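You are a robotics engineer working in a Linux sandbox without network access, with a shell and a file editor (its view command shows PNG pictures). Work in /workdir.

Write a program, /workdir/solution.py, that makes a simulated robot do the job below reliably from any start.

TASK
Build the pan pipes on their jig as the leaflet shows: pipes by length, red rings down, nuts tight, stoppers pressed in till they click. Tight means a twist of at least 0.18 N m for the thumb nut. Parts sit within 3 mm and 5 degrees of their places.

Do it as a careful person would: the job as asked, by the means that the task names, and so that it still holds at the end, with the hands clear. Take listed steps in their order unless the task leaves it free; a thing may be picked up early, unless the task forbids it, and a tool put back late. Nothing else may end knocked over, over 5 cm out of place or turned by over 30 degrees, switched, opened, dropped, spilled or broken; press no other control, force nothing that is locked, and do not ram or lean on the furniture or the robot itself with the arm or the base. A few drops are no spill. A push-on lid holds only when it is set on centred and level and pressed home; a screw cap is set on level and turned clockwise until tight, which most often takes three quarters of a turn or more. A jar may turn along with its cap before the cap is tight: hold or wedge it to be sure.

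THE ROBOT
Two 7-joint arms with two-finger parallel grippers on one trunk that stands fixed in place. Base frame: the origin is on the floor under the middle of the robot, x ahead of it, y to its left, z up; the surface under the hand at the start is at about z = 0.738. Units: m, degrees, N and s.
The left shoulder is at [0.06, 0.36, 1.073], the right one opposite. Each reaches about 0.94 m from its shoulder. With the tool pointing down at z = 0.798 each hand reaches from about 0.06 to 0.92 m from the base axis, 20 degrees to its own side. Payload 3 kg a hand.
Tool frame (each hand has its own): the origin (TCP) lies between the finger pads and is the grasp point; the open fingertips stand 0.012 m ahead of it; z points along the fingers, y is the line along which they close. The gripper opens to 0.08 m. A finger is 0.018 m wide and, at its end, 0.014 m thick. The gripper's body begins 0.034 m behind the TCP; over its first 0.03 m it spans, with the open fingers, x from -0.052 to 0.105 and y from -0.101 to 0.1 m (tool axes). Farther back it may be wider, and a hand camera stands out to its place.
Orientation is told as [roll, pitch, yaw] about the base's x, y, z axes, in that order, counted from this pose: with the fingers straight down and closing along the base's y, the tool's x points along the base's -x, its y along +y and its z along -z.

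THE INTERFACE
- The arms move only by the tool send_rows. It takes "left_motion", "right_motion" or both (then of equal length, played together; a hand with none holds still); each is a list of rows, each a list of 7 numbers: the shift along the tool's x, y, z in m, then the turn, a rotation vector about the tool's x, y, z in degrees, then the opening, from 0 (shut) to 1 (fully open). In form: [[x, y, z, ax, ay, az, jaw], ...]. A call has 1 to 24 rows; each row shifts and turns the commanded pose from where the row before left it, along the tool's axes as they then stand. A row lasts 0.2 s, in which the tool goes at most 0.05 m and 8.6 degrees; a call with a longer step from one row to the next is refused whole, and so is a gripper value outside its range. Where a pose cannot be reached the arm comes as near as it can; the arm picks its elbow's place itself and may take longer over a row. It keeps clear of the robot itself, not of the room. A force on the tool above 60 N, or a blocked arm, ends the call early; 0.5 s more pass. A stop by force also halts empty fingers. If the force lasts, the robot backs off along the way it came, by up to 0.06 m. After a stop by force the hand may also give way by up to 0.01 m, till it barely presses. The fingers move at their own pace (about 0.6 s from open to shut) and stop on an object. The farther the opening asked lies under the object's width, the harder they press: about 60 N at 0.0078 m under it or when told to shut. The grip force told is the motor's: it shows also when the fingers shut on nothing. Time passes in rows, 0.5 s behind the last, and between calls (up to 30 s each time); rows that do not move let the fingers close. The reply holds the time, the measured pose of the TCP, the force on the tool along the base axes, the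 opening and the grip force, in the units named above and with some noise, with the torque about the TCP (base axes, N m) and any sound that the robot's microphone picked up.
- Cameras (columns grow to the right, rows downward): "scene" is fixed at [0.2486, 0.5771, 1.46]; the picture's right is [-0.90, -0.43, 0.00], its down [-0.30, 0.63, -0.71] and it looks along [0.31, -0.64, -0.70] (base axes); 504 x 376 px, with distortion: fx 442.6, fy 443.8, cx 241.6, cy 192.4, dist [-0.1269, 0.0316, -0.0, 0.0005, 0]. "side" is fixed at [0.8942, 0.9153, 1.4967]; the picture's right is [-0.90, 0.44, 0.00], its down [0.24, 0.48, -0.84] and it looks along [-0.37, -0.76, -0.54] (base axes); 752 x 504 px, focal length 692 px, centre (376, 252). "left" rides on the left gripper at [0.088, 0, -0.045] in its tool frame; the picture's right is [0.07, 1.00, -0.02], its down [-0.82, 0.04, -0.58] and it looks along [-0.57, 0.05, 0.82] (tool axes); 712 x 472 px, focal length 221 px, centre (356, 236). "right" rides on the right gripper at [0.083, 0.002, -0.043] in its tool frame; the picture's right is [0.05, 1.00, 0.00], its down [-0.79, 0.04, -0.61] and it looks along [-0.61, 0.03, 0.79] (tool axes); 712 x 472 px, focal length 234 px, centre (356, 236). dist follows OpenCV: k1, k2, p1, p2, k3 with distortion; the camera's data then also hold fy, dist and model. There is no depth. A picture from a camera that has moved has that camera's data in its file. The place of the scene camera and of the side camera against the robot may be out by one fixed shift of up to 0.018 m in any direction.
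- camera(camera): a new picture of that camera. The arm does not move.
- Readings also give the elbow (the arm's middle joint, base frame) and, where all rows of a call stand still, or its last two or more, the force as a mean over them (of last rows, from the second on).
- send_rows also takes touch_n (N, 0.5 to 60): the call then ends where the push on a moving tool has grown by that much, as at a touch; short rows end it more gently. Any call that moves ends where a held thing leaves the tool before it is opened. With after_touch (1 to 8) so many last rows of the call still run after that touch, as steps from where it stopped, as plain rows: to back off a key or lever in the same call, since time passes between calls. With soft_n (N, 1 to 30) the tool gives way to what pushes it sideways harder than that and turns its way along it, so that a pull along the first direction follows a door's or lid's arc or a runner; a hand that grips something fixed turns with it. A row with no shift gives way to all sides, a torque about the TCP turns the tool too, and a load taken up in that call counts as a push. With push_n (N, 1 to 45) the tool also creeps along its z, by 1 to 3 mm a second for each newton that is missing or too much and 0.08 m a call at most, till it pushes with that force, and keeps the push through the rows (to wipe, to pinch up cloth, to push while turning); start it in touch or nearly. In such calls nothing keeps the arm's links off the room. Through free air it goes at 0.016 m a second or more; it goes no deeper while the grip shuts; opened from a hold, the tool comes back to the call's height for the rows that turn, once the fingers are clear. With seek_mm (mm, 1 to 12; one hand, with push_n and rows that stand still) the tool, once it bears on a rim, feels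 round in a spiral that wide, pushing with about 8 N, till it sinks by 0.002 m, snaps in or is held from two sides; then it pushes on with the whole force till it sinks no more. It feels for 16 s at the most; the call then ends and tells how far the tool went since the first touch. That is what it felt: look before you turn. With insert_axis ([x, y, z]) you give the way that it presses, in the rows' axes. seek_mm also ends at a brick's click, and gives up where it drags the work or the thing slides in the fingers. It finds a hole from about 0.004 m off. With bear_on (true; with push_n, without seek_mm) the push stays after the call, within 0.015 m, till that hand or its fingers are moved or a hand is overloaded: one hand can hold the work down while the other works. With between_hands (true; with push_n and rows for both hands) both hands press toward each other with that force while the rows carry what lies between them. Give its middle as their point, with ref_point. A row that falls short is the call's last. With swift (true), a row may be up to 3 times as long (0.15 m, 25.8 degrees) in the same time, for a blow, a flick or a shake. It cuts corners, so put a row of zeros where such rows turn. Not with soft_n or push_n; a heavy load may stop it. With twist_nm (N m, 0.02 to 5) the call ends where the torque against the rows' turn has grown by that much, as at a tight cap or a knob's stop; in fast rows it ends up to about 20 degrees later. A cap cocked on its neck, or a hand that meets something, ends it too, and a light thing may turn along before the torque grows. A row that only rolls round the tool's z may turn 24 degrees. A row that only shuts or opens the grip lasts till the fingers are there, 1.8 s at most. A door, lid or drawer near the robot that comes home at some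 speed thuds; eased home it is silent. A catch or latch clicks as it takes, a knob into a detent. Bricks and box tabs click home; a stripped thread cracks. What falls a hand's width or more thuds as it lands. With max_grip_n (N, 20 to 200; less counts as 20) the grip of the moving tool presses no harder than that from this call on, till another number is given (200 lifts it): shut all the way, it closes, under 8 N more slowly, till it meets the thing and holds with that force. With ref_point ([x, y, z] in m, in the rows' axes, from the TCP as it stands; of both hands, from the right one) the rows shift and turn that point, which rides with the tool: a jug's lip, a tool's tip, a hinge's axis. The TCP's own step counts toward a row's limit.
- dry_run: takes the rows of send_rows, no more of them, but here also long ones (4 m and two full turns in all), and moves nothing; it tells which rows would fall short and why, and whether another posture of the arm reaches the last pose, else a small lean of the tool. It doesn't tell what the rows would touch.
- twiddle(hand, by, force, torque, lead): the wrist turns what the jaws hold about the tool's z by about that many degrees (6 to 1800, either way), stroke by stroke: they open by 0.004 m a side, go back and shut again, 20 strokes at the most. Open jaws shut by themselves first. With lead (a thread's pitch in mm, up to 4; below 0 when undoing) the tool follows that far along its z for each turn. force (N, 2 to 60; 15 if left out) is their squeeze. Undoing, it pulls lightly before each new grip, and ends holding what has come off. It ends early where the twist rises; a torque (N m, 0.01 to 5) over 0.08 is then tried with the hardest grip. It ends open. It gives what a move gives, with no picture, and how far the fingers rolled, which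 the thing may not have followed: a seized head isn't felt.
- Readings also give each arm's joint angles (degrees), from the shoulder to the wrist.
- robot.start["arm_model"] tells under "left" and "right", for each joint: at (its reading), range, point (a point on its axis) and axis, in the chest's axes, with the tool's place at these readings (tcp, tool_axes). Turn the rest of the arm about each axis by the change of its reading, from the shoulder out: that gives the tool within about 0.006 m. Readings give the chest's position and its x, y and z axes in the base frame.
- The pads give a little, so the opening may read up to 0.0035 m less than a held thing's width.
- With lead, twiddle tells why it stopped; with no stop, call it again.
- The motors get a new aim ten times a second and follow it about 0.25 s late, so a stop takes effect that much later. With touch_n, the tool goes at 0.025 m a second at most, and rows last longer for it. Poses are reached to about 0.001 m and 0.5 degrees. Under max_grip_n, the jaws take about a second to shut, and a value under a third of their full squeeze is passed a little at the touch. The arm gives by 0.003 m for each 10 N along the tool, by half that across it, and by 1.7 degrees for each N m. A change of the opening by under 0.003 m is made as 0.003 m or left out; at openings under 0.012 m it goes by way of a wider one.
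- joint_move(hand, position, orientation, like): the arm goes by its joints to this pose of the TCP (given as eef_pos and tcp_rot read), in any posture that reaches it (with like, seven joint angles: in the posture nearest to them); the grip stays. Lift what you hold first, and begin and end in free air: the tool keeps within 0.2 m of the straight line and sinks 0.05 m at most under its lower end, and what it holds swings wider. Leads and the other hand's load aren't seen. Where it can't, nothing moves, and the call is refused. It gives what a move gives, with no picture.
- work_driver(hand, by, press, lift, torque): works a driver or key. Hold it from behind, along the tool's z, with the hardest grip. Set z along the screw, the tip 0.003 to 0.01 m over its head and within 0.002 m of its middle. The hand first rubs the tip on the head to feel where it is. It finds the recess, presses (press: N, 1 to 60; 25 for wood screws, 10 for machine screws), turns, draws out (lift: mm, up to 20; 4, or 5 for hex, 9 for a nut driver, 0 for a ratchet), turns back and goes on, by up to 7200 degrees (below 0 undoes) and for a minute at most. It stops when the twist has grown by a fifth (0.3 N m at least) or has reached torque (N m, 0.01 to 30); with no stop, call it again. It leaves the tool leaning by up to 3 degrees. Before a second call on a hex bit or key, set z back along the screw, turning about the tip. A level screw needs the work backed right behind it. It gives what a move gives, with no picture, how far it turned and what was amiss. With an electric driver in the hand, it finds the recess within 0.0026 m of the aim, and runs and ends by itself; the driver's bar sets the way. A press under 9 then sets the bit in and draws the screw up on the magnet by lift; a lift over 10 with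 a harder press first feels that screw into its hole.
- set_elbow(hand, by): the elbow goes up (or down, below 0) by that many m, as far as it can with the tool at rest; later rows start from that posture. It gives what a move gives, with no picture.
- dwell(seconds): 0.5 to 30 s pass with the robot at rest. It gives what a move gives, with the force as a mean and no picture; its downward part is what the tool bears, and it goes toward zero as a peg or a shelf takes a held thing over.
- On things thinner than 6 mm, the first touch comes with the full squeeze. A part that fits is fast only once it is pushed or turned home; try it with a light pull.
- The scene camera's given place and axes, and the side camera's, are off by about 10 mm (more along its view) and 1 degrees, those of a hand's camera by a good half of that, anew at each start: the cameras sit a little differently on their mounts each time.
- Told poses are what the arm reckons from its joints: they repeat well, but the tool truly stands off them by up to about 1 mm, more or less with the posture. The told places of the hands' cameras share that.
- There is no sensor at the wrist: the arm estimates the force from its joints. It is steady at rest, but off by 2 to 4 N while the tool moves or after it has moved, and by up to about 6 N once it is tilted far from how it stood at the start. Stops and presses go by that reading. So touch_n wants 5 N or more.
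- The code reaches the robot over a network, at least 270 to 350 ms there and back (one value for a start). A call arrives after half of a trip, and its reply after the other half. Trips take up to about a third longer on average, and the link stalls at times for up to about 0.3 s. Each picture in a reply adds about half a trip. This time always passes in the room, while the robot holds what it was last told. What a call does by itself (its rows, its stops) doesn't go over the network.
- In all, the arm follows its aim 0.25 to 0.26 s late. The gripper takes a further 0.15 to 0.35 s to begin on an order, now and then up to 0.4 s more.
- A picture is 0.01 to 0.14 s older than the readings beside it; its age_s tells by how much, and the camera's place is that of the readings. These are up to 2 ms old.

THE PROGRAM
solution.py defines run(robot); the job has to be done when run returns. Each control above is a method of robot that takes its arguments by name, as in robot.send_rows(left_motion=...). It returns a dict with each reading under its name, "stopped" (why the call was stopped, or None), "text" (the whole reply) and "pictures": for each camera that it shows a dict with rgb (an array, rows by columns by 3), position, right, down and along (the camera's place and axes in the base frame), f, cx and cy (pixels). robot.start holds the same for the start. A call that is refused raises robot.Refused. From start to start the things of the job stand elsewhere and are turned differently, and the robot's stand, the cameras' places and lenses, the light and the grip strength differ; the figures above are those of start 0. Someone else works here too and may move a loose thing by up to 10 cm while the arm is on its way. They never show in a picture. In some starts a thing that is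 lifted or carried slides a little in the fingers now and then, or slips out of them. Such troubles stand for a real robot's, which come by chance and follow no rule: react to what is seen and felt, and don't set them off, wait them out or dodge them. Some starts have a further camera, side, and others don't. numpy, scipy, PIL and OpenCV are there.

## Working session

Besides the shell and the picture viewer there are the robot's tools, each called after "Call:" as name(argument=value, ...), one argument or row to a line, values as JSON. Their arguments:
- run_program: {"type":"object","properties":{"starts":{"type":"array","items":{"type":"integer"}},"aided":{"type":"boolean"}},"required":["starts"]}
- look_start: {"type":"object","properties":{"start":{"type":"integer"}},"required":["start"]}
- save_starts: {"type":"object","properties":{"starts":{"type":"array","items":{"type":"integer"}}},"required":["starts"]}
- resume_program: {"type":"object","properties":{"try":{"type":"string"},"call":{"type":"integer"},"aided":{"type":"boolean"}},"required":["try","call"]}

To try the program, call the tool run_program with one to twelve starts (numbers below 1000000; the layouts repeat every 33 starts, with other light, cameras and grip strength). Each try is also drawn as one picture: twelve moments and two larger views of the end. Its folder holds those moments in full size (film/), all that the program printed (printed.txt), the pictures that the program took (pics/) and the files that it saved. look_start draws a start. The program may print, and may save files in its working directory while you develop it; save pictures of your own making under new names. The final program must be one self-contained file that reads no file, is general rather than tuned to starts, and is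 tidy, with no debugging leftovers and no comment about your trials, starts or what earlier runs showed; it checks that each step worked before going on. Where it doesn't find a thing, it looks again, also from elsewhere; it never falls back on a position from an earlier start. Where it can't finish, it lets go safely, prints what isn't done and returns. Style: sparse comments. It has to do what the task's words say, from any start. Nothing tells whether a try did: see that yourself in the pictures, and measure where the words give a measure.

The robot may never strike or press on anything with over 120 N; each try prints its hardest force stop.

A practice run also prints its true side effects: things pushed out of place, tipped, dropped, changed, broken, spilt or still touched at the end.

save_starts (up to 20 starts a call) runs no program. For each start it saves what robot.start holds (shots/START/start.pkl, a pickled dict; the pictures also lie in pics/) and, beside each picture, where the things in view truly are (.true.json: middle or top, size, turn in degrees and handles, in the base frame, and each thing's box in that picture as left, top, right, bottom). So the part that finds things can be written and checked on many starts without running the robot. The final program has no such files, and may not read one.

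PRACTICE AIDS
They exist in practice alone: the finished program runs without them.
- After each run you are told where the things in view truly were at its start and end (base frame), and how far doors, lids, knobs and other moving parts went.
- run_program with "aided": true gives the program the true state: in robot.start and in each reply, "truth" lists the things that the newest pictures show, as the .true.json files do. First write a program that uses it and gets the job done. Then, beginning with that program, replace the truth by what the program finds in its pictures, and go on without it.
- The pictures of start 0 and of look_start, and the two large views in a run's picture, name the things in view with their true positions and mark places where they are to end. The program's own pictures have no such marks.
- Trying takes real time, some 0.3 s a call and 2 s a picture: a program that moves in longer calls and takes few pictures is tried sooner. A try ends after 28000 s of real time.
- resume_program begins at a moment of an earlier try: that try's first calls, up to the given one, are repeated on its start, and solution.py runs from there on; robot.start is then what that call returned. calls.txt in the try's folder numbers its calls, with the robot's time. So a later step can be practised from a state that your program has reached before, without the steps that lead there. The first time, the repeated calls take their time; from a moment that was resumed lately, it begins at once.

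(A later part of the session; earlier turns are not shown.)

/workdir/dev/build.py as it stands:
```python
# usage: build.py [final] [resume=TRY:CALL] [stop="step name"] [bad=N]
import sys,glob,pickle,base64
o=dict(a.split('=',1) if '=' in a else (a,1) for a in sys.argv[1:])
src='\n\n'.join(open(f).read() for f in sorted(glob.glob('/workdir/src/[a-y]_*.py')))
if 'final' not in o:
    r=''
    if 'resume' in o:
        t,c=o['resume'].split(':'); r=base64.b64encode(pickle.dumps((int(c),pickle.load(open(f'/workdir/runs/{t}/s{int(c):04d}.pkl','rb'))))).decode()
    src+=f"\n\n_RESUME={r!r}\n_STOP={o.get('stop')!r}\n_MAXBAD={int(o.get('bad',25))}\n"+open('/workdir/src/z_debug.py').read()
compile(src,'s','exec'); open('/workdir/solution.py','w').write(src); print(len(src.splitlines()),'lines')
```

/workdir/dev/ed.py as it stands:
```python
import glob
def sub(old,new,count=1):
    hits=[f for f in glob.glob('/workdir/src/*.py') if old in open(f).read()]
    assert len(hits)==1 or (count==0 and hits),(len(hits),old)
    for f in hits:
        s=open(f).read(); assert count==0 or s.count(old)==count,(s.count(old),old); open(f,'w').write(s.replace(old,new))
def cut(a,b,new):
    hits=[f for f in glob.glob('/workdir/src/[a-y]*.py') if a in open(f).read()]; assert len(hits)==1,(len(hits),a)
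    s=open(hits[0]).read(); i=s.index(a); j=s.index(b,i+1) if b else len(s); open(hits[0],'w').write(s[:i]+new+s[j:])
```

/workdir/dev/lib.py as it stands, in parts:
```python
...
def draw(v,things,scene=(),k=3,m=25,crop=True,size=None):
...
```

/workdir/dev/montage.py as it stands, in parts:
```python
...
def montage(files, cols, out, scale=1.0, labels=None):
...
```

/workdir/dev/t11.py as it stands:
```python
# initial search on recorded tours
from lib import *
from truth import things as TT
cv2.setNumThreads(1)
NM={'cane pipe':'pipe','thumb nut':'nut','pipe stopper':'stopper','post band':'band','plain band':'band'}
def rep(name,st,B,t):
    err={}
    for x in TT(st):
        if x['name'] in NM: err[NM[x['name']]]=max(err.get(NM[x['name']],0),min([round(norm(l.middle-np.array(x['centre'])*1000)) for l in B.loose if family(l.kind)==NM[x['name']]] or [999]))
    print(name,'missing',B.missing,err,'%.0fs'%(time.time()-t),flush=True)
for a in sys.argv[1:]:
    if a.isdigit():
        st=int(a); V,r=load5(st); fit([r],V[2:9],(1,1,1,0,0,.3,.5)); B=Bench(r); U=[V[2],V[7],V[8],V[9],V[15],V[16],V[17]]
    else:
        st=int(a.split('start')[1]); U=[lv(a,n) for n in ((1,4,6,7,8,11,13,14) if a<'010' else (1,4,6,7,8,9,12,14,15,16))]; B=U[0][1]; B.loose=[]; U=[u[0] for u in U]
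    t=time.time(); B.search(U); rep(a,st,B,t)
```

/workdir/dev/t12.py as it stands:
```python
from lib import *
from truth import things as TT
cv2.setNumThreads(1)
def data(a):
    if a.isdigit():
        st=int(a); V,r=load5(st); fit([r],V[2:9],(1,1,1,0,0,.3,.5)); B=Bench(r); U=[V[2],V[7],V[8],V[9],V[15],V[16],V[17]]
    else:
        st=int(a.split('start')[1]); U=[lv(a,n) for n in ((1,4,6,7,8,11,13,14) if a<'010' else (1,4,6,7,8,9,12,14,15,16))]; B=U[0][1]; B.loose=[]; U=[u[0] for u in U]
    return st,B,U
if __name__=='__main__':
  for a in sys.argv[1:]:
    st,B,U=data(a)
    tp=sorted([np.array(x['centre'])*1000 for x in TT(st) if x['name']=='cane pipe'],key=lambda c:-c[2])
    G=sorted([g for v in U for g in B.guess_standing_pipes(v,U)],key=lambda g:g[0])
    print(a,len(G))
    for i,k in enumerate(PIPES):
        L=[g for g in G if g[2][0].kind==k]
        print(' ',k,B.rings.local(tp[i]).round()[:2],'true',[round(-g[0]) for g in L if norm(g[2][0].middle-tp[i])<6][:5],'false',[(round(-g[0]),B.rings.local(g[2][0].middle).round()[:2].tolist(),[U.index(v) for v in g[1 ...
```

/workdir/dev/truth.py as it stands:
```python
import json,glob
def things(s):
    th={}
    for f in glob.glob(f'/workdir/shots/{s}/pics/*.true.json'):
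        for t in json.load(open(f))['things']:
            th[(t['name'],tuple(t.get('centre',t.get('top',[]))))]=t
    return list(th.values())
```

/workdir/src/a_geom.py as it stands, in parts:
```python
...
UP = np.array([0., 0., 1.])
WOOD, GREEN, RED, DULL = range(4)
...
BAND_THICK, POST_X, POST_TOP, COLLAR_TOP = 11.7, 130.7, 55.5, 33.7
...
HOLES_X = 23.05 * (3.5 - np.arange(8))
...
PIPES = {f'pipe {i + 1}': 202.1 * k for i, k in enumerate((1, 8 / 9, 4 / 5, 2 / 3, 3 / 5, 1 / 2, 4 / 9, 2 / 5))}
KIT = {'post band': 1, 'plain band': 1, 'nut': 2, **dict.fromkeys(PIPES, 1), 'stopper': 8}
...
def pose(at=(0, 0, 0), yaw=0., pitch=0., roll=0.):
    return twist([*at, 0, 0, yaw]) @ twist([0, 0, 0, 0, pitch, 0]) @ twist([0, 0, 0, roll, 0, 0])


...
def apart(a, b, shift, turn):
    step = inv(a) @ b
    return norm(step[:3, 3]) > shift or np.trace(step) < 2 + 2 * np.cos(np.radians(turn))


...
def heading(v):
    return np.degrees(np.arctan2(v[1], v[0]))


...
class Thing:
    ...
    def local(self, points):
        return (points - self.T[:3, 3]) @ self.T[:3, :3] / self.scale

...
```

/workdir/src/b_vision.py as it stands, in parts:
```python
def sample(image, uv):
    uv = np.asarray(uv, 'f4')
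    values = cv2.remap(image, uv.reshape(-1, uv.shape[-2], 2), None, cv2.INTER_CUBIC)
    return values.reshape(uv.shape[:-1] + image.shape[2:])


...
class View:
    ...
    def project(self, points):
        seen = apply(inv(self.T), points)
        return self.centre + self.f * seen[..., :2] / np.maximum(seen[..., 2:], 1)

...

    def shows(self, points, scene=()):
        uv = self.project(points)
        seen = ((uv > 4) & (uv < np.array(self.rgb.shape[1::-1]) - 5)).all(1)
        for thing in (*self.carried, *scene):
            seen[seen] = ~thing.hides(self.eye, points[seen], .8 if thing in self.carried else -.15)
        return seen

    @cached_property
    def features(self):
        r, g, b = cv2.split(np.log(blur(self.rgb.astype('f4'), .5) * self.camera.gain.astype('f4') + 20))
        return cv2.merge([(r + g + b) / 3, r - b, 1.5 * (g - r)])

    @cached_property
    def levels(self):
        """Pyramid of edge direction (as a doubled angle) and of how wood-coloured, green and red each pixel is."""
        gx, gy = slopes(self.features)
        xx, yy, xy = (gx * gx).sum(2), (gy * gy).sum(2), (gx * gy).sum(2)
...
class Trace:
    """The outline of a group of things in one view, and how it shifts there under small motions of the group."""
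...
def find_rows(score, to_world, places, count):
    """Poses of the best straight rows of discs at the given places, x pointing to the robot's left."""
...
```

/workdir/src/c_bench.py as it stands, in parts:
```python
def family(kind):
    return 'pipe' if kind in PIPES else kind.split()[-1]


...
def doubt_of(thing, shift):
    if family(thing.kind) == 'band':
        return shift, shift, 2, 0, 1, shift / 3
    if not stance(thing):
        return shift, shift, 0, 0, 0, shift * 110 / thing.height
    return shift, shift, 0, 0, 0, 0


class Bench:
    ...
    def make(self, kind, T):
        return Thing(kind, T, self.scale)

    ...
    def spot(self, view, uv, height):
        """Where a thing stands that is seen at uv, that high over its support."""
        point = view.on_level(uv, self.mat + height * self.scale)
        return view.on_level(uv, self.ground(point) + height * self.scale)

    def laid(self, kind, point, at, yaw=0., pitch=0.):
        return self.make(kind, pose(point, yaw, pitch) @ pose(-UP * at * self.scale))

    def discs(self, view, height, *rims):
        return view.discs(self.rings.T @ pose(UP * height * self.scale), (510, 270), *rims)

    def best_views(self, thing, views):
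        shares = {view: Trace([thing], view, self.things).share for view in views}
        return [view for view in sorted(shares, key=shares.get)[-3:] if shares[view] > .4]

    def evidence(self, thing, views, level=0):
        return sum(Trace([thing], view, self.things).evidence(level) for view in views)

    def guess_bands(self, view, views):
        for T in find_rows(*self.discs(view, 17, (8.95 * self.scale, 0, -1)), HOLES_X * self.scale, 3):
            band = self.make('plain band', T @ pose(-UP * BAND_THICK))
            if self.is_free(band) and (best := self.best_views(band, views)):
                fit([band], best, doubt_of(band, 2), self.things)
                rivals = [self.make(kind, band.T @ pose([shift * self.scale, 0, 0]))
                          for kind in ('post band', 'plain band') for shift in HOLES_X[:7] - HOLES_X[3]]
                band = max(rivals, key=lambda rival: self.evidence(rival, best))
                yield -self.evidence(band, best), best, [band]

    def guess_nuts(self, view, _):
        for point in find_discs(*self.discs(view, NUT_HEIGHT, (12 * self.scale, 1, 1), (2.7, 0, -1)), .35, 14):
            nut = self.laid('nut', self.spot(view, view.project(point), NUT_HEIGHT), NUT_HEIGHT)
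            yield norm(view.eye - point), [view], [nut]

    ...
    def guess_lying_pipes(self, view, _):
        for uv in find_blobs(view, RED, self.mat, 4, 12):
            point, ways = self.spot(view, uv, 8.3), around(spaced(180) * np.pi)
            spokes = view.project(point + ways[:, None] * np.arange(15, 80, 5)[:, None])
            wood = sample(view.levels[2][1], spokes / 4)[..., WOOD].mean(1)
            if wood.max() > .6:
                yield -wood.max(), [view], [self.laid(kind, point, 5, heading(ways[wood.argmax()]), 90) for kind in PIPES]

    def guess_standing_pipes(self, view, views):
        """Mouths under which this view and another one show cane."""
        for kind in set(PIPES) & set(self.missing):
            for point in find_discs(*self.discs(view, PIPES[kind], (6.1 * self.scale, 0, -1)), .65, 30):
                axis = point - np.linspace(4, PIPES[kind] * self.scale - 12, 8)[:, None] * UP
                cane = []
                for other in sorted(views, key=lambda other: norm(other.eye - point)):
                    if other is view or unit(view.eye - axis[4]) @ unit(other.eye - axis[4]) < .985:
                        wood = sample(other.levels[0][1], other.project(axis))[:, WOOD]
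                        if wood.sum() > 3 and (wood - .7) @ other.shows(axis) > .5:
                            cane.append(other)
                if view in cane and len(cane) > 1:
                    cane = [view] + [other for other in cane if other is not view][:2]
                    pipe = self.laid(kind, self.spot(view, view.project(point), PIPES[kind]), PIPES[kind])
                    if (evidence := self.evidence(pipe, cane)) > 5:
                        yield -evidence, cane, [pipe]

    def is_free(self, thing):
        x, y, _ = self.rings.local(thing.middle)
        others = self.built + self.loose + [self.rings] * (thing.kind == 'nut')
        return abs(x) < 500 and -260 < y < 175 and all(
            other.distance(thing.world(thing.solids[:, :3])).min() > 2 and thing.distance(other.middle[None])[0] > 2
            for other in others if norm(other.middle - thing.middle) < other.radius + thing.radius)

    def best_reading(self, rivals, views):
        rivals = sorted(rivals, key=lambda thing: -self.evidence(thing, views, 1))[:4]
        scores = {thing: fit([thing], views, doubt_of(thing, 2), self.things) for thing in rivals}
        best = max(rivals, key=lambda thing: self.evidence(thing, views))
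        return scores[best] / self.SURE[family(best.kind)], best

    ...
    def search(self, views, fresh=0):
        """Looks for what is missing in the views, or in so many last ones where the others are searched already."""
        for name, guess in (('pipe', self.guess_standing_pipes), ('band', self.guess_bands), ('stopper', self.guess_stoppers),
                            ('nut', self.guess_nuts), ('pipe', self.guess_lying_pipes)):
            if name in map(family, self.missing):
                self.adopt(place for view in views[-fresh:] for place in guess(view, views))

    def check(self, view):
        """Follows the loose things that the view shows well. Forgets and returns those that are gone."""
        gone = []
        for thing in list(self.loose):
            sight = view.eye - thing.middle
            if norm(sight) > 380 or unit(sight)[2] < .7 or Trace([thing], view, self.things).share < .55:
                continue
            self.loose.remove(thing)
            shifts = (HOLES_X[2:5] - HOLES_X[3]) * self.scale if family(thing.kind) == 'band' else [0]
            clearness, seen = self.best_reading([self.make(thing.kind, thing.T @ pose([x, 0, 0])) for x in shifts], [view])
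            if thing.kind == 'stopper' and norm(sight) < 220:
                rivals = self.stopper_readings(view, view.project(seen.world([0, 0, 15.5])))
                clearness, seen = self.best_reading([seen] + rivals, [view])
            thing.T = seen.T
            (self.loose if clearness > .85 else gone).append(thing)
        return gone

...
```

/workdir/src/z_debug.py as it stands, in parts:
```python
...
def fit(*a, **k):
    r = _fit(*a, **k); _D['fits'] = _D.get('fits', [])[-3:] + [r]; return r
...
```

```bash
cd /workdir/dev && cat > e1.py <<'EOF'
from ed import *
cut("    def guess_bands(self, view, views):","    def guess_nuts(",'''    def variants(self, thing):
        """What looks like the thing in part: a pipe of another length, a band that lies some holes farther on."""
        shifts = HOLES_X[:7] - HOLES_X[3] if family(thing.kind) == 'band' else [0]
        return [self.make(kind, thing.T @ pose([shift * self.scale, 0, 0]))
                for kind in KIT if family(kind) == family(thing.kind) for shift in shifts]

    def best_variant(self, thing, views):
        fit([thing], views, doubt_of(thing, 3), self.things)
        thing = max(self.variants(thing), key=lambda variant: self.evidence(variant, views))
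        return -self.evidence(thing, views), views, [thing]

    def guess_bands(self, view, views):
        for T in find_rows(*self.discs(view, 17, (8.95 * self.scale, 0, -1)), HOLES_X * self.scale, 3):
            band = self.make('plain band', T @ pose(-UP * BAND_THICK))
            if self.is_free(band) and (best := self.best_views(band, views)):
                yield self.best_variant(band, best)

''')
sub('''                yield -wood.max(), [view], [self.laid(kind, point, 5, heading(ways[wood.argmax()]), 90) for kind in PIPES]
''','''                yield self.best_variant(self.laid('pipe 8', point, 5, heading(ways[wood.argmax()]), 90), [view])
''')
sub('''                    if (evidence := self.evidence(pipe, cane)) > 5:
                        yield -evidence, cane, [pipe]
''','''                    if self.is_free(pipe) and self.evidence(pipe, cane) > 8:
                        yield self.best_variant(pipe, cane)
''')
sub('''            shifts = (HOLES_X[2:5] - HOLES_X[3]) * self.scale if family(thing.kind) == 'band' else [0]
            clearness, seen = self.best_reading([self.make(thing.kind, thing.T @ pose([x, 0, 0])) for x in shifts], [view])
''','''            seen = max((t for t in self.variants(thing) if t.kind == thing.kind), key=lambda t: self.evidence(t, [view], 1))
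            clearness, seen = self.best_reading([seen, self.make(thing.kind, thing.T)][:1 + apart(seen.T, thing.T, 1, 1)], [view])
''')
EOF
python3 e1.py; python3 build.py final; export OMP_NUM_THREADS=1; (python3 t11.py 009_start0 010_start0 010_start1 010_start8 010_start14 1 3 4 > /tmp/a.txt 2>&1 &  python3 t11.py 7 8 14 17 18 33 36 43 67 > /tmp/b.txt 2>&1; wait); cat /tmp/a.txt /tmp/b.txt
```

```text
1392 lines
009_start0 missing [] {'band': 1, 'pipe': 1, 'nut': 1, 'stopper': 1} 17s
010_start0 missing [] {'band': 2, 'pipe': 1, 'nut': 2, 'stopper': 1} 22s
010_start1 missing ['pipe 2'] {'band': 3, 'pipe': 60, 'nut': 1, 'stopper': 2} 25s
010_start8 missing [] {'band': 2, 'pipe': 1, 'nut': 0, 'stopper': 1} 24s
010_start14 missing [] {'band': 2, 'pipe': 2, 'nut': 1, 'stopper': 3} 23s
1 missing [] {'band': 2, 'pipe': 2, 'nut': 1, 'stopper': 1} 17s
3 missing [] {'band': 3, 'pipe': 2, 'nut': 1, 'stopper': 1} 16s
4 missing [] {'band': 2, 'pipe': 2, 'nut': 1, 'stopper': 2} 16s
7 missing [] {'band': 0, 'pipe': 2, 'nut': 1, 'stopper': 1} 15s
8 missing [] {'band': 2, 'pipe': 1, 'nut': 1, 'stopper': 1} 15s
14 missing [] {'band': 2, 'pipe': 2, 'nut': 2, 'stopper': 1} 15s
17 missing [] {'band': 1, 'pipe': 1, 'nut': 2, 'stopper': 4} 15s
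18 missing [] {'band': 1, 'pipe': 2, 'nut': 1, 'stopper': 2} 15s
33 missing [] {'band': 2, 'pipe': 2, 'nut': 3, 'stopper': 3} 16s
36 missing [] {'band': 3, 'pipe': 2, 'nut': 2, 'stopper': 3} 16s
43 missing [] {'band': 1, 'pipe': 1, 'nut': 1, 'stopper': 2} 17s
67 missing [] {'band': 2, 'pipe': 65, 'nut': 1, 'stopper': 2} 18s
```

```bash
cd /workdir/dev && cat > t13.py <<'EOF'
from t12 import *
ims=[]
st,B,U=data('67'); B.search(U)
print([(t.kind,B.rings.local(t.middle).round().tolist()) for t in B.loose if t.kind in PIPES])
p=[t for t in B.loose if t.kind in('pipe 8','pipe 7')]
for i in (2,3,4,6): ims.append(draw(U[i],p,size=330))
st,B,U=data('010_start1'); B.search(U)
tp=sorted([np.array(x['centre'])*1000 for x in TT(st) if x['name']=='cane pipe'],key=lambda c:-c[2])
p=B.laid('pipe 2',tp[1],PIPES['pipe 2']/2)
for i in (0,2,3,4): ims.append(draw(U[i],[p],size=330)); print(i,Trace([p],U[i],B.things).share,B.evidence(p,[U[i]]),B.rings.local(U[i].eye))
cv2.imwrite('/tmp/m.png',montage(ims,4))
EOF
OMP_NUM_THREADS=1 python3 t13.py; cat montage.py
```

```text
[('pipe 1', [-302.0, -86.0, 101.0]), ('pipe 3', [244.0, -52.0, 81.0]), ('pipe 4', [338.0, -124.0, 67.0]), ('pipe 6', [-240.0, -79.0, 51.0]), ('pipe 2', [-334.0, -134.0, 90.0]), ('pipe 8', [-264.0, -144.0, 40.0]), ('pipe 5', [260.0, -148.0, 61.0]), ('pipe 7', [-251.0, -141.0, 45.0])]
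0 0.09756097560856633 2.9239629199784583 [-17.79  43.48 276.95]
2 0.19735736878297372 1.793750099204929 [-193.41   15.14  369.71]
3 0.9999999999867808 21.053745874032334 [-300.07    8.45  369.81]
4 0.7233517160929481 11.827287979321843 [-249.08   26.14  369.61]
import sys, cv2, numpy as np
def montage(files, cols, out, scale=1.0, labels=None):
    ims=[cv2.imread(f) if isinstance(f,str) else f for f in files]
    ims=[cv2.resize(i,None,fx=scale,fy=scale,interpolation=cv2.INTER_AREA if scale<1 else cv2.INTER_CUBIC) for i in ims]
    h=max(i.shape[0] for i in ims); w=max(i.shape[1] for i in ims)
    rows=(len(ims)+cols-1)//cols
    M=np.zeros((rows*h,cols*w,3),np.uint8)
    for k,i in enumerate(ims):
        r,c=divmod(k,cols)
        M[r*h:r*h+i.shape[0],c*w:c*w+i.shape[1]]=i
        t=labels[k] if labels else (files[k][-28:] if isinstance(files[k],str) else str(k))
        cv2.putText(M,t,(c*w+3,r*h+14),0,0.45,(0,255,255),1)
    cv2.imwrite(out,M)
if __name__=='__main__':
    montage(sys.argv[4:],int(sys.argv[2]),sys.argv[1],float(sys.argv[3]))Traceback (most recent call last):
  File "/workdir/dev/t13.py", line 11, in <module>
    cv2.imwrite('/tmp/m.png',montage(ims,4))
                             ~~~~~~~^^^^^^^
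TypeError: montage() missing 1 required positional argument: 'out'
```

```bash
cd /workdir/dev && sed -i "s|cv2.imwrite('/tmp/m.png',montage(ims,4))|montage(ims,4,'/tmp/m.png')|" t13.py && OMP_NUM_THREADS=1 python3 t13.py >/dev/null
```

```text
(no output)
```

View /tmp/m.png

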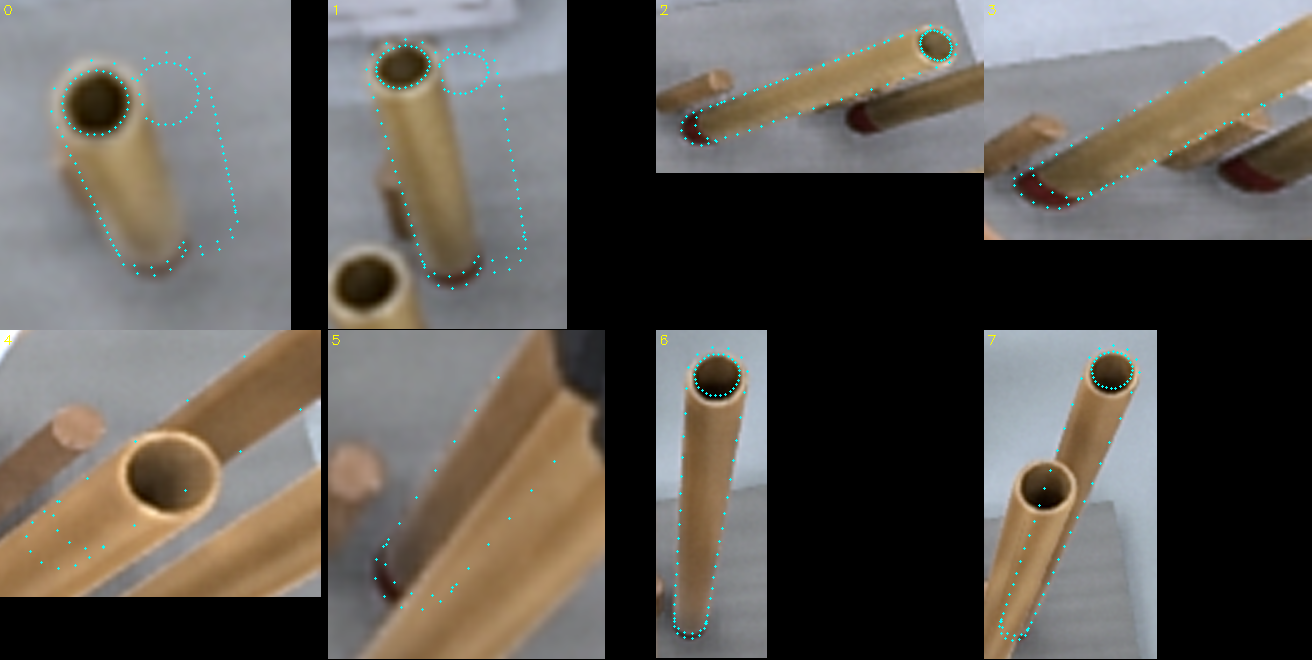

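```bash
cd /workdir/dev && cat > e1.py <<'EOF'
from ed import *
cut("    def best_views(self","    def evidence(self, thing",'''    def best_views(self, thing, views):
        traces = sorted((Trace([thing], view, self.things) for view in views), key=lambda trace: -trace.weight.sum())
        return [trace.view for trace in traces if trace.share > .4][:3]

''')
cut("                cane = []\n","    def is_free(",'''                if len(views) > 1 and view.shows_wood(axis) and sum(other.shows_wood(axis) for other in views) > 1:
                    pipe = self.laid(kind, self.spot(view, view.project(point), PIPES[kind]), PIPES[kind])
                    best = self.best_views(pipe, views) if self.is_free(pipe) and self.evidence(pipe, [view]) > 3 else []
                    if len(best) > 1 and self.evidence(pipe, best) > 8:
                        yield self.best_variant(pipe, best)

''')
sub('''    @cached_property
    def features(self):''','''    def shows_wood(self, points):
        wood = sample(self.levels[0][1], self.project(points))[:, WOOD]
        return wood.sum() > 3 and (wood - .7) @ self.shows(points) > .5

    @cached_property
    def features(self):''')
EOF
python3 e1.py; python3 build.py final; export OMP_NUM_THREADS=1; (python3 t11.py 009_start0 010_start0 010_start1 010_start8 010_start14 1 3 4 > /tmp/a.txt 2>&1 &  python3 t11.py 7 8 14 17 18 33 36 43 67 > /tmp/b.txt 2>&1; wait); cat /tmp/a.txt /tmp/b.txt
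```

```text
1390 lines
009_start0 missing [] {'band': 1, 'pipe': 1, 'nut': 1, 'stopper': 1} 17s
010_start0 missing [] {'band': 2, 'pipe': 1, 'nut': 2, 'stopper': 1} 22s
010_start1 missing [] {'band': 3, 'pipe': 2, 'nut': 1, 'stopper': 2} 22s
010_start8 missing [] {'band': 2, 'pipe': 1, 'nut': 0, 'stopper': 1} 22s
010_start14 missing [] {'band': 3, 'pipe': 2, 'nut': 1, 'stopper': 3} 22s
1 missing [] {'band': 3, 'pipe': 2, 'nut': 1, 'stopper': 1} 16s
3 missing [] {'band': 1, 'pipe': 2, 'nut': 1, 'stopper': 1} 15s
4 missing [] {'band': 2, 'pipe': 2, 'nut': 1, 'stopper': 2} 16s
7 missing [] {'band': 1, 'pipe': 2, 'nut': 1, 'stopper': 1} 16s
8 missing [] {'band': 1, 'pipe': 2, 'nut': 1, 'stopper': 1} 16s
14 missing [] {'band': 2, 'pipe': 2, 'nut': 2, 'stopper': 1} 15s
17 missing [] {'band': 1, 'pipe': 1, 'nut': 2, 'stopper': 4} 14s
18 missing [] {'band': 1, 'pipe': 2, 'nut': 1, 'stopper': 2} 15s
33 missing [] {'band': 2, 'pipe': 2, 'nut': 3, 'stopper': 3} 17s
36 missing [] {'band': 4, 'pipe': 2, 'nut': 2, 'stopper': 3} 16s
43 missing [] {'band': 1, 'pipe': 1, 'nut': 1, 'stopper': 2} 16s
67 missing [] {'band': 1, 'pipe': 1, 'nut': 1, 'stopper': 2} 16s
```

```bash
cd /workdir/dev && python3 build.py bad=8
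```

```text
1488 lines
```

Call:
run_program(
  starts=[0,1,8,14],
  aided=true,
)

```text
start 0: the program ran to its end; ended at 264 s after 122 calls; force stops 0; side effects: none; picture: runs/011_start0/film.png
truly, at the start (base frame, m): post band middle [0.452, 0.16, 0.783], turned 83.0 degrees; plain band middle [0.407, -0.149, 0.761], turned 86.0 degrees; cane pipe middle [0.69, 0.218, 0.846], turned -179.0 degrees; cane pipe middle [0.613, 0.229, 0.835], turned 91.0 degrees; cane pipe middle [0.605, -0.264, 0.827], turned -84.0 degrees; cane pipe middle [0.528, -0.355, 0.814], turned -63.0 degrees; cane pipe middle [0.631, -0.323, 0.807], turned 33.0 degrees; cane pipe middle [0.552, -0.254, 0.797], turned -51.0 degrees; cane pipe middle [0.685, 0.29, 0.792], turned 55.0 degrees; cane pipe middle [0.587, 0.266, 0.787], turned 37.0 degrees; thumb nut middle [0.527, 0.287, 0.754], turned 36.0 degrees; thumb nut middle [0.46, -0.266, 0.754], turned 145.0 degrees; pipe stopper middle [0.494, 0.166, 0.756], turned 89.0 degrees; pipe stopper middle [0.519, 0.104, 0.759], turned 110.0 degrees; pipe stopper middle [0.484, 0.051, 0.756], turned -161.0 degrees; pipe stopper middle [0.529, -0.008, 0.756], turned 90.0 degrees
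truly, at the end (base frame, m): post band middle [0.604, -0.025, 0.807], turned 83.0 degrees; plain band middle [0.604, -0.025, 0.817], turned 83.0 degrees; cane pipe middle [0.69, 0.218, 0.846], turned -179.0 degrees; cane pipe middle [0.613, 0.229, 0.835], turned 91.0 degrees; cane pipe middle [0.605, -0.264, 0.827], turned -84.0 degrees; cane pipe middle [0.528, -0.355, 0.814], turned -63.0 degrees; cane pipe middle [0.631, -0.323, 0.807], turned 33.0 degrees; cane pipe middle [0.552, -0.254, 0.797], turned -51.0 degrees; cane pipe middle [0.685, 0.29, 0.792], turned 55.0 degrees; cane pipe middle [0.587, 0.266, 0.787], turned 37.0 degrees; thumb nut middle [0.527, 0.287, 0.754], turned 36.0 degrees; thumb nut middle [0.46, -0.266, 0.754], turned 145.0 degrees; pipe stopper middle [0.494, 0.166, 0.756], turned 89.0 degrees; pipe stopper middle [0.519, 0.104, 0.759], turned 110.0 degrees; pipe stopper middle [0.484, 0.051, 0.756], turned -161.0 degrees; pipe stopper middle [0.529, -0.008, 0.756], turned 90.0 degrees
fit the right nut: no free way for the left arm
fit the right nut: no free way for the left arm
fit the right nut: no free way for the left arm
fit the right nut: no free way for the left arm
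fit the right nut: no free way for the left arm
fit the right nut: no free way for the left arm
bring the hands clear: no free way for the left arm
bring the hands clear: no free way for the left arm
QUIT

start 1: the program ran to its end; ended at 878 s after 427 calls; force stops 0; side effects: none; picture: runs/011_start1/film.png
truly, at the start (base frame, m): post band middle [0.526, 0.188, 0.774], turned 92.0 degrees; plain band middle [0.546, -0.163, 0.748], turned 102.0 degrees; cane pipe middle [0.737, -0.283, 0.839], turned 17.0 degrees; cane pipe middle [0.788, -0.311, 0.828], turned 167.0 degrees; cane pipe middle [0.659, 0.259, 0.819], turned -15.0 degrees; cane pipe middle [0.723, 0.358, 0.805], turned -83.0 degrees; cane pipe middle [0.753, 0.283, 0.799], turned 12.0 degrees; cane pipe middle [0.725, -0.222, 0.789], turned 35.0 degrees; cane pipe middle [0.787, -0.228, 0.783], turned -146.0 degrees; cane pipe middle [0.662, 0.31, 0.778], turned -6.0 degrees; thumb nut middle [0.587, 0.245, 0.744], turned -174.0 degrees; thumb nut middle [0.615, -0.264, 0.744], turned -110.0 degrees; pipe stopper middle [0.588, 0.193, 0.746], turned 0.0 degrees; pipe stopper middle [0.583, 0.155, 0.746], turned -88.0 degrees; pipe stopper middle [0.647, 0.056, 0.746], turned -20.0 degrees; pipe stopper middle [0.593, 0.001, 0.746], turned 78.0 degrees
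truly, at the end (base frame, m): post band middle [0.729, 0.018, 0.799], turned 94.0 degrees; plain band middle [0.729, 0.017, 0.809], turned 94.0 degrees; cane pipe middle [0.737, -0.283, 0.839], turned 17.0 degrees; cane pipe middle [0.788, -0.311, 0.828], turned 167.0 degrees; cane pipe middle [0.659, 0.259, 0.819], turned -15.0 degrees; cane pipe middle [0.723, 0.358, 0.805], turned -83.0 degrees; cane pipe middle [0.753, 0.283, 0.799], turned 12.0 degrees; cane pipe middle [0.725, -0.222, 0.789], turned 35.0 degrees; cane pipe middle [0.787, -0.228, 0.783], turned -146.0 degrees; cane pipe middle [0.662, 0.31, 0.778], turned -6.0 degrees; thumb nut middle [0.719, 0.148, 0.821], turned 109.0 degrees; thumb nut middle [0.739, -0.113, 0.821], turned -57.0 degrees; pipe stopper middle [0.588, 0.193, 0.746], turned 0.0 degrees; pipe stopper middle [0.583, 0.155, 0.746], turned -88.0 degrees; pipe stopper middle [0.647, 0.056, 0.746], turned -20.0 degrees; pipe stopper middle [0.593, 0.001, 0.746], turned 78.0 degrees
tighten the left nut: row 1 steps farther than a row can; nothing moved
tighten the left nut: row 1 steps farther than a row can; nothing moved
tighten the left nut: row 1 steps farther than a row can; nothing moved
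tighten the left nut: row 1 steps farther than a row can; nothing moved
tighten the left nut: row 1 steps farther than a row can; nothing moved
tighten the left nut: row 1 steps farther than a row can; nothing moved
Not done: tighten the left nut; fit the pipe 1; fit the pipe 2; fit the pipe 3; fit the pipe 4; fit the pipe 5; fit the pipe 6; fit the pipe 7; fit the pipe 8; fit the stopper of pipe 1; fit the stopper of pipe 2; fit the stopper of pipe 3; fit the stopper of pipe 4; fit the stopper of pipe 5; fit the stopper of pipe 6; fit the stopper of pipe 7; fit the stopper of pipe 8; press the stopper of pipe 1; press the stopper of pipe 2; press the stopper of pipe 3; press the stopper of pipe 4; press the stopper of pipe 5; press the stopper of pipe 6; press the stopper of pipe 7; press the stopper of pipe 8

start 8: the program ran to its end; ended at 1874 s after 942 calls; force stops 0; side effects: pp pipe2 was dropped, not set down; picture: runs/011_start8/film.png
truly, at the start (base frame, m): post band middle [0.439, 0.058, 0.776], turned -95.0 degrees; plain band middle [0.407, -0.29, 0.753], turned -95.0 degrees; cane pipe middle [0.662, 0.1, 0.843], turned 56.0 degrees; cane pipe middle [0.647, -0.453, 0.832], turned -96.0 degrees; cane pipe middle [0.652, 0.197, 0.822], turned 95.0 degrees; cane pipe middle [0.564, -0.439, 0.808], turned -28.0 degrees; cane pipe middle [0.612, -0.395, 0.801], turned 65.0 degrees; cane pipe middle [0.604, 0.118, 0.791], turned -144.0 degrees; cane pipe middle [0.586, 0.209, 0.785], turned -115.0 degrees; cane pipe middle [0.541, -0.38, 0.781], turned 47.0 degrees; thumb nut middle [0.553, 0.065, 0.745], turned -62.0 degrees; thumb nut middle [0.522, -0.409, 0.745], turned -29.0 degrees; pipe stopper middle [0.516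, 0.051, 0.751], turned 23.0 degrees; pipe stopper middle [0.537, -0.013, 0.747], turned 157.0 degrees; pipe stopper middle [0.497, -0.029, 0.747], turned 104.0 degrees; pipe stopper middle [0.507, -0.077, 0.75], turned -14.0 degrees
truly, at the end (base frame, m): post band middle [0.606, -0.136, 0.801], turned -95.0 degrees; plain band middle [0.605, -0.137, 0.812], turned -95.0 degrees; cane pipe middle [0.613, -0.053, 0.865], turned 73.0 degrees; cane pipe middle [0.741, -0.414, 0.743], turned -79.0 degrees; cane pipe middle [0.652, 0.197, 0.822], turned 95.0 degrees; cane pipe middle [0.491, -0.127, 0.747], turned 109.0 degrees; cane pipe middle [0.612, -0.395, 0.801], turned 65.0 degrees; cane pipe middle [0.604, 0.118, 0.791], turned -144.0 degrees; cane pipe middle [0.586, 0.209, 0.785], turned -115.0 degrees; cane pipe middle [0.459, -0.069, 0.781], turned -140.0 degrees; thumb nut middle [0.594, -0.271, 0.825], turned 74.0 degrees; thumb nut middle [0.618, -0.001, 0.825], turned 29.0 degrees; pipe stopper middle [0.516, 0.051, 0.751], turned 23.0 degrees; pipe stopper middle [0.537, -0.013, 0.747], turned 157.0 degrees; pipe stopper middle [0.497, -0.029, 0.747], turned 104.0 degrees; pipe stopper middle [0.507, -0.077, 0.75], turned -14.0 degrees
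tighten the right nut: row 1 steps farther than a row can; nothing moved
fit the left nut: the nut could not be taken
fit the left nut: the nut could not be taken
fit the pipe 2: the pipe 2 does not go in
fit the pipe 2: the pipe 2 does not go in
fit the pipe 2: no pipe 2 is within reach
fit the pipe 2: no pipe 2 is within reach
fit the pipe 2: no pipe 2 is within reach
QUIT

start 14: the program ran to its end; ended at 693 s after 336 calls; force stops 0; side effects: none; picture: runs/011_start14/film.png
truly, at the start (base frame, m): post band middle [0.532, 0.143, 0.787], turned -95.0 degrees; plain band middle [0.504, -0.183, 0.765], turned -95.0 degrees; cane pipe middle [0.663, 0.259, 0.85], turned 53.0 degrees; cane pipe middle [0.77, 0.21, 0.839], turned -82.0 degrees; cane pipe middle [0.733, 0.278, 0.831], turned -30.0 degrees; cane pipe middle [0.683, -0.358, 0.818], turned -18.0 degrees; cane pipe middle [0.653, -0.282, 0.811], turned -143.0 degrees; cane pipe middle [0.725, -0.294, 0.801], turned -74.0 degrees; cane pipe middle [0.671, 0.211, 0.796], turned 145.0 degrees; cane pipe middle [0.615, -0.356, 0.791], turned 56.0 degrees; thumb nut middle [0.622, 0.242, 0.758], turned -4.0 degrees; thumb nut middle [0.605, -0.315, 0.758], turned -22.0 degrees; pipe stopper middle [0.584, 0.154, 0.76], turned 122.0 degrees; pipe stopper middle [0.586, 0.103, 0.763], turned -66.0 degrees; pipe stopper middle [0.597, 0.044, 0.763], turned -107.0 degrees; pipe stopper middle [0.575, 0.014, 0.76], turned -118.0 degrees
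truly, at the end (base frame, m): post band middle [0.692, -0.035, 0.811], turned -94.0 degrees; plain band middle [0.693, -0.036, 0.821], turned -94.0 degrees; cane pipe middle [0.519, -0.13, 0.85], turned 49.0 degrees; cane pipe middle [0.77, 0.21, 0.839], turned -82.0 degrees; cane pipe middle [0.733, 0.278, 0.831], turned -30.0 degrees; cane pipe middle [0.683, -0.358, 0.818], turned -18.0 degrees; cane pipe middle [0.653, -0.282, 0.811], turned -143.0 degrees; cane pipe middle [0.725, -0.294, 0.801], turned -74.0 degrees; cane pipe middle [0.671, 0.211, 0.796], turned 145.0 degrees; cane pipe middle [0.547, -0.021, 0.791], turned 95.0 degrees; thumb nut middle [0.702, 0.092, 0.833], turned 44.0 degrees; thumb nut middle [0.683, -0.162, 0.833], turned 91.0 degrees; pipe stopper middle [0.584, 0.154, 0.76], turned 122.0 degrees; pipe stopper middle [0.586, 0.103, 0.763], turned -66.0 degrees; pipe stopper middle [0.597, 0.044, 0.763], turned -107.0 degrees; pipe stopper middle [0.579, 0.024, 0.76], turned 6.0 degrees
fit the post band: the post band slipped out of the fingers
fit the left nut: the nut slipped out of the fingers
tighten the left nut: no free way for the right arm
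tighten the left nut: no free way for the right arm
tighten the left nut: no free way for the right arm
tighten the left nut: no free way for the right arm
tighten the left nut: no free way for the right arm
tighten the left nut: no free way for the right arm
Not done: tighten the left nut; fit the pipe 1; fit the pipe 2; fit the pipe 3; fit the pipe 4; fit the pipe 5; fit the pipe 6; fit the pipe 7; fit the pipe 8; fit the stopper of pipe 1; fit the stopper of pipe 2; fit the stopper of pipe 3; fit the stopper of pipe 4; fit the stopper of pipe 5; fit the stopper of pipe 6; fit the stopper of pipe 7; fit the stopper of pipe 8; press the stopper of pipe 1; press the stopper of pipe 2; press the stopper of pipe 3; press the stopper of pipe 4; press the stopper of pipe 5; press the stopper of pipe 6; press the stopper of pipe 7; press the stopper of pipe 8
```

```bash
cd /workdir/dev; ./lg 011_start0 88 104 a | cut -c1-190; echo; ./lg 011_start14 300 322 a | cut -c1-190
```

```text
 198.2 #88 . l 24 [ 456.1 -237.5 1090.4] [0.1, 0.0, 0.0] F [1.9, 0.4, -2.3] Tz -0.04 gap 36.4 0.1 ['left hand out of reach, approached as far as the arm can: row 23 (row 23: the arm would me
 202.1 #89 . l 13 [ 457.5 -247. 877.8] [0.1, -0.1, 0.0] F [1.4, -0.7, -1.3] Tz 0.03 gap 36.4 0.1 
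 202.1 #89 MISSED [459.4 -265.4 877.7 | 0.0 0.0 0.0] [457.5 -247.0 877.8 | 0.1 -0.1 0.0] [ 23.3 55.8 47.5 79.9 -43.2 63.1 77.9] 331 right_grasp_force: 0.1 right_joint angles: [-16.2, -41.9, 
 202.1 #90 look v029 left observe
 202.1 #90 TROUBLE Trouble('no free way for the left arm') 
 205.3 #91 . r 4 [ 388.5 -380.2 1087.6] [0.2, -0.2, 0.4] F [-1.3, -1.0, 0.9] Tz 0.08 gap 33.1 0.0 
 206.9 #92 . l 4 [ 457.5 -246.9 877.8] [0.1, 0.0, 0.0] F [1.3, -0.7, -1.3] Tz 0.05 gap 36.4 0.1 
 208.5 #93 . l 4 [ 457.4 -246.9 908.1] [0.1, -0.1, 0.0] F [0.9, -0.5, -2.6] Tz -0.04 gap 36.4 0.0 
 208.5 #93 PLAN 0s ('left', 'nut', 1, 'cost 10', 'at', [-265.0, 13.0, 6.0], '[459.6 -266.4 762.7 | 0.0 0.0 0.0]', 'open 36.0', 'build', '[586.7 -150.9 838.1 | -20.0 0.0 0.0]')
 211.1 #94 . l 7 [ 459.5 -266.7 877.9] [0.1, -0.1, 0.0] F [0.5, 0.3, -0.7] Tz 0.07 gap 36.4 0.0 
 211.1 #95 look v030 left observe
 211.1 #95 TROUBLE Trouble('no free way for the left arm') 
 214.3 #96 . r 4 [ 388.5 -380.2 1087.6] [0.2, -0.2, 0.4] F [-0.5, -2.0, -0.4] Tz 0.14 gap 33.1 0.1 
 215.9 #97 . l 4 [ 459.5 -266.6 877.8] [0.1, 0.0, 0.0] F [0.5, 0.4, -0.6] Tz 0.06 gap 36.4 0.0 
 217.6 #98 . l 4 [ 460. -266.4 908. ] [0.1, -0.1, 0.0] F [1.3, 0.2, -2.6] Tz -0.06 gap 36.4 0.1 
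 217.6 #98 PLAN 0s ('left', 'nut', 1, 'cost 10', 'at', [-265.0, 13.0, 6.0], '[459.7 -266.5 762.7 | -15.0 0.0 0.0]', 'open 36.0', 'build', '[586.7 -150.9 838.1 | -20.0 0.0 0.0]')
 220.2 #99 . l 7 [ 459.9 -266.1 877.7] [-15.3, -0.1, 0.0] F [1.0, 1.0, -0.9] Tz -0.07 gap 36.4 0.0 
 220.2 #100 look v031 left observe
 220.2 #100 TROUBLE Trouble('no free way for the left arm') 
 223.4 #101 . r 4 [ 388.5 -380.2 1087.6] [0.2, -0.2, 0.4] F [-0.7, -1.3, 0.2] Tz 0.15 gap 33.1 0.1 
 225.0 #102 . l 4 [ 459.8 -266.1 877.8] [-15.3, -0.1, 0.0] F [1.0, 1.1, -0.8] Tz -0.06 gap 36.4 0.1 
 226.6 #103 . l 4 [ 459.7 -266.2 907.9] [-15.2, -0.1, -0.1] F [-0.3, 0.8, -2.3] Tz 0.08 gap 36.4 0.0 
 226.6 #103 PLAN 0s ('left', 'nut', 1, 'cost 15', 'at', [-265.0, 13.0, 6.0], '[459.5 -266.6 762.7 | 0.0 0.0 0.0]', 'open 36.0', 'build', '[586.7 -150.9 838.1 | -20.0 0.0 0.0]')
 229.2 #104 . l 7 [ 458.9 -266.8 878.3] [0.0, -0.1, -0.1] F [1.2, 0.2, -1.4] Tz -0.08 gap 36.4 0.1 

 618.5 #300 . l 1 [702.9 93.1 842.5] [-100.0, -0.1, 0.0] F [-0.2, 0.7, 1.6] Tz 0.0 gap 31.2 0.1 
 621.2 #301 . l 9 [702.9 93.4 843. ] [80.2, 0.1, 0.3] F [0.4, 1.4, 0.4] Tz -0.06 gap 31.2 0.1 
 622.8 #302 . l 1 {'max_grip_n': 28} [702.6 92.8 842.8] [79.9, 0.0, 0.3] F [1.8, 1.4, 0.2] Tz -0.05 gap 23.2 26.1 
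 629.0 #303 . l 15 {'twist_nm': 0.2} [702.7 93.1 842.3] [-99.9, -0.2, 0.0] F [0.0, 0.3, 0.2] Tz -0.06 gap 23.2 25.6 
 630.7 #304 . l 1 [702.7 93.1 842.9] [-99.9, -0.1, 0.0] F [-0.3, 1.2, 0.2] Tz -0.07 gap 31.2 0.1 
 633.3 #305 . l 9 [703.4 93.6 842.8] [80.5, 0.2, 0.2] F [-0.4, -0.3, 1.3] Tz -0.02 gap 31.2 0.1 
 634.9 #306 . l 1 {'max_grip_n': 28} [703.2 93.1 843. ] [80.0, 0.2, 0.2] F [0.0, 1.0, 0.5] Tz -0.03 gap 23.2 26.1 
 637.3 #307 . l 15 {'twist_nm': 0.2} [703. 93. 842.9] [-0.2, 0.1, 0.0] F [1.1, 0.6, 1.8] Tz -0.13 gap 22.2 20.8 row 9 (left hand): the torque grew by the amount asked; the comm 
 638.7 #308 . l 1 [703.1 92.9 842.9] [-0.2, 0.0, 0.1] F [1.4, 1.1, 1.4] Tz -0.11 gap 31.2 0.1 
 640.5 #309 . l 5 [703.6 92.3 843.3] [80.1, 0.1, 0.1] F [-0.9, 0.1, 1.4] Tz -0.09 gap 31.2 0.1 
 642.1 #310 . l 1 {'max_grip_n': 28} [703.2 92.9 843. ] [79.8, 0.1, 0.1] F [-1.4, 0.7, 1.8] Tz -0.06 gap 22.0 25.1 
 643.4 #311 . l 15 {'twist_nm': 0.2} [703.1 93.3 843. ] [68.6, 0.0, 0.1] F [0.4, 2.5, 1.4] Tz -0.17 gap 21.9 22.6 row 3 (left hand): the torque grew by the amount asked; the comm 
 644.6 #312 . l 21 {'twist_nm': 0.32} [703. 93.1 843. ] [66.2, 0.0, 0.1] F [0.1, 1.9, 1.9] Tz -0.17 gap 21.7 26.5 row 3 (left hand): the torque grew by the amount asked; the comm 
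 645.8 #313 . l 1 [703.1 93.1 843. ] [66.7, 0.0, 0.1] F [0.8, 1.3, 2.0] Tz 0.01 gap 31.7 0.0 
 647.6 #314 . l 5 [703.1 92.9 878.2] [66.7, 0.0, 0.0] F [0.2, -0.2, -0.3] Tz 0.0 gap 31.7 0.4 
 647.6 #315 look v054 left tighten
 647.6 #315 NOT SEATED nut err [1.28 1.02 0. ]
 652.5 #316 . l 18 [ 646. 62.5 1019.1] [0.3, 29.8, 0.1] F [1.8, 0.0, 3.3] Tz -0.07 gap 80.0 0.0 
 652.5 #317 look v055 left look_at
 652.5 #317 search [] missing ['nut']
 655.9 #318 . l 10 [ 683.8 178.9 1019.8] [0.3, 29.8, 0.1] F [-1.1, -1.5, 1.6] Tz -0.22 gap 80.0 0.1 
 655.9 #319 look v056 left look_at
 655.9 #319 search [] missing ['nut']
 659.5 #320 . l 11 [ 546.7 76.5 1019.4] [0.3, 29.7, 0.1] F [1.1, -1.2, 1.9] Tz -0.19 gap 80.0 0.1 
 659.5 #321 look v057 left look_at
 659.5 #321 search [] missing ['nut']
 663.6 #322 . l 14 [ 700.3 290. 1019.3] [0.3, 29.8, 0.1] F [0.3, -1.5, 3.8] Tz -0.19 gap 80.0 0.1 
```

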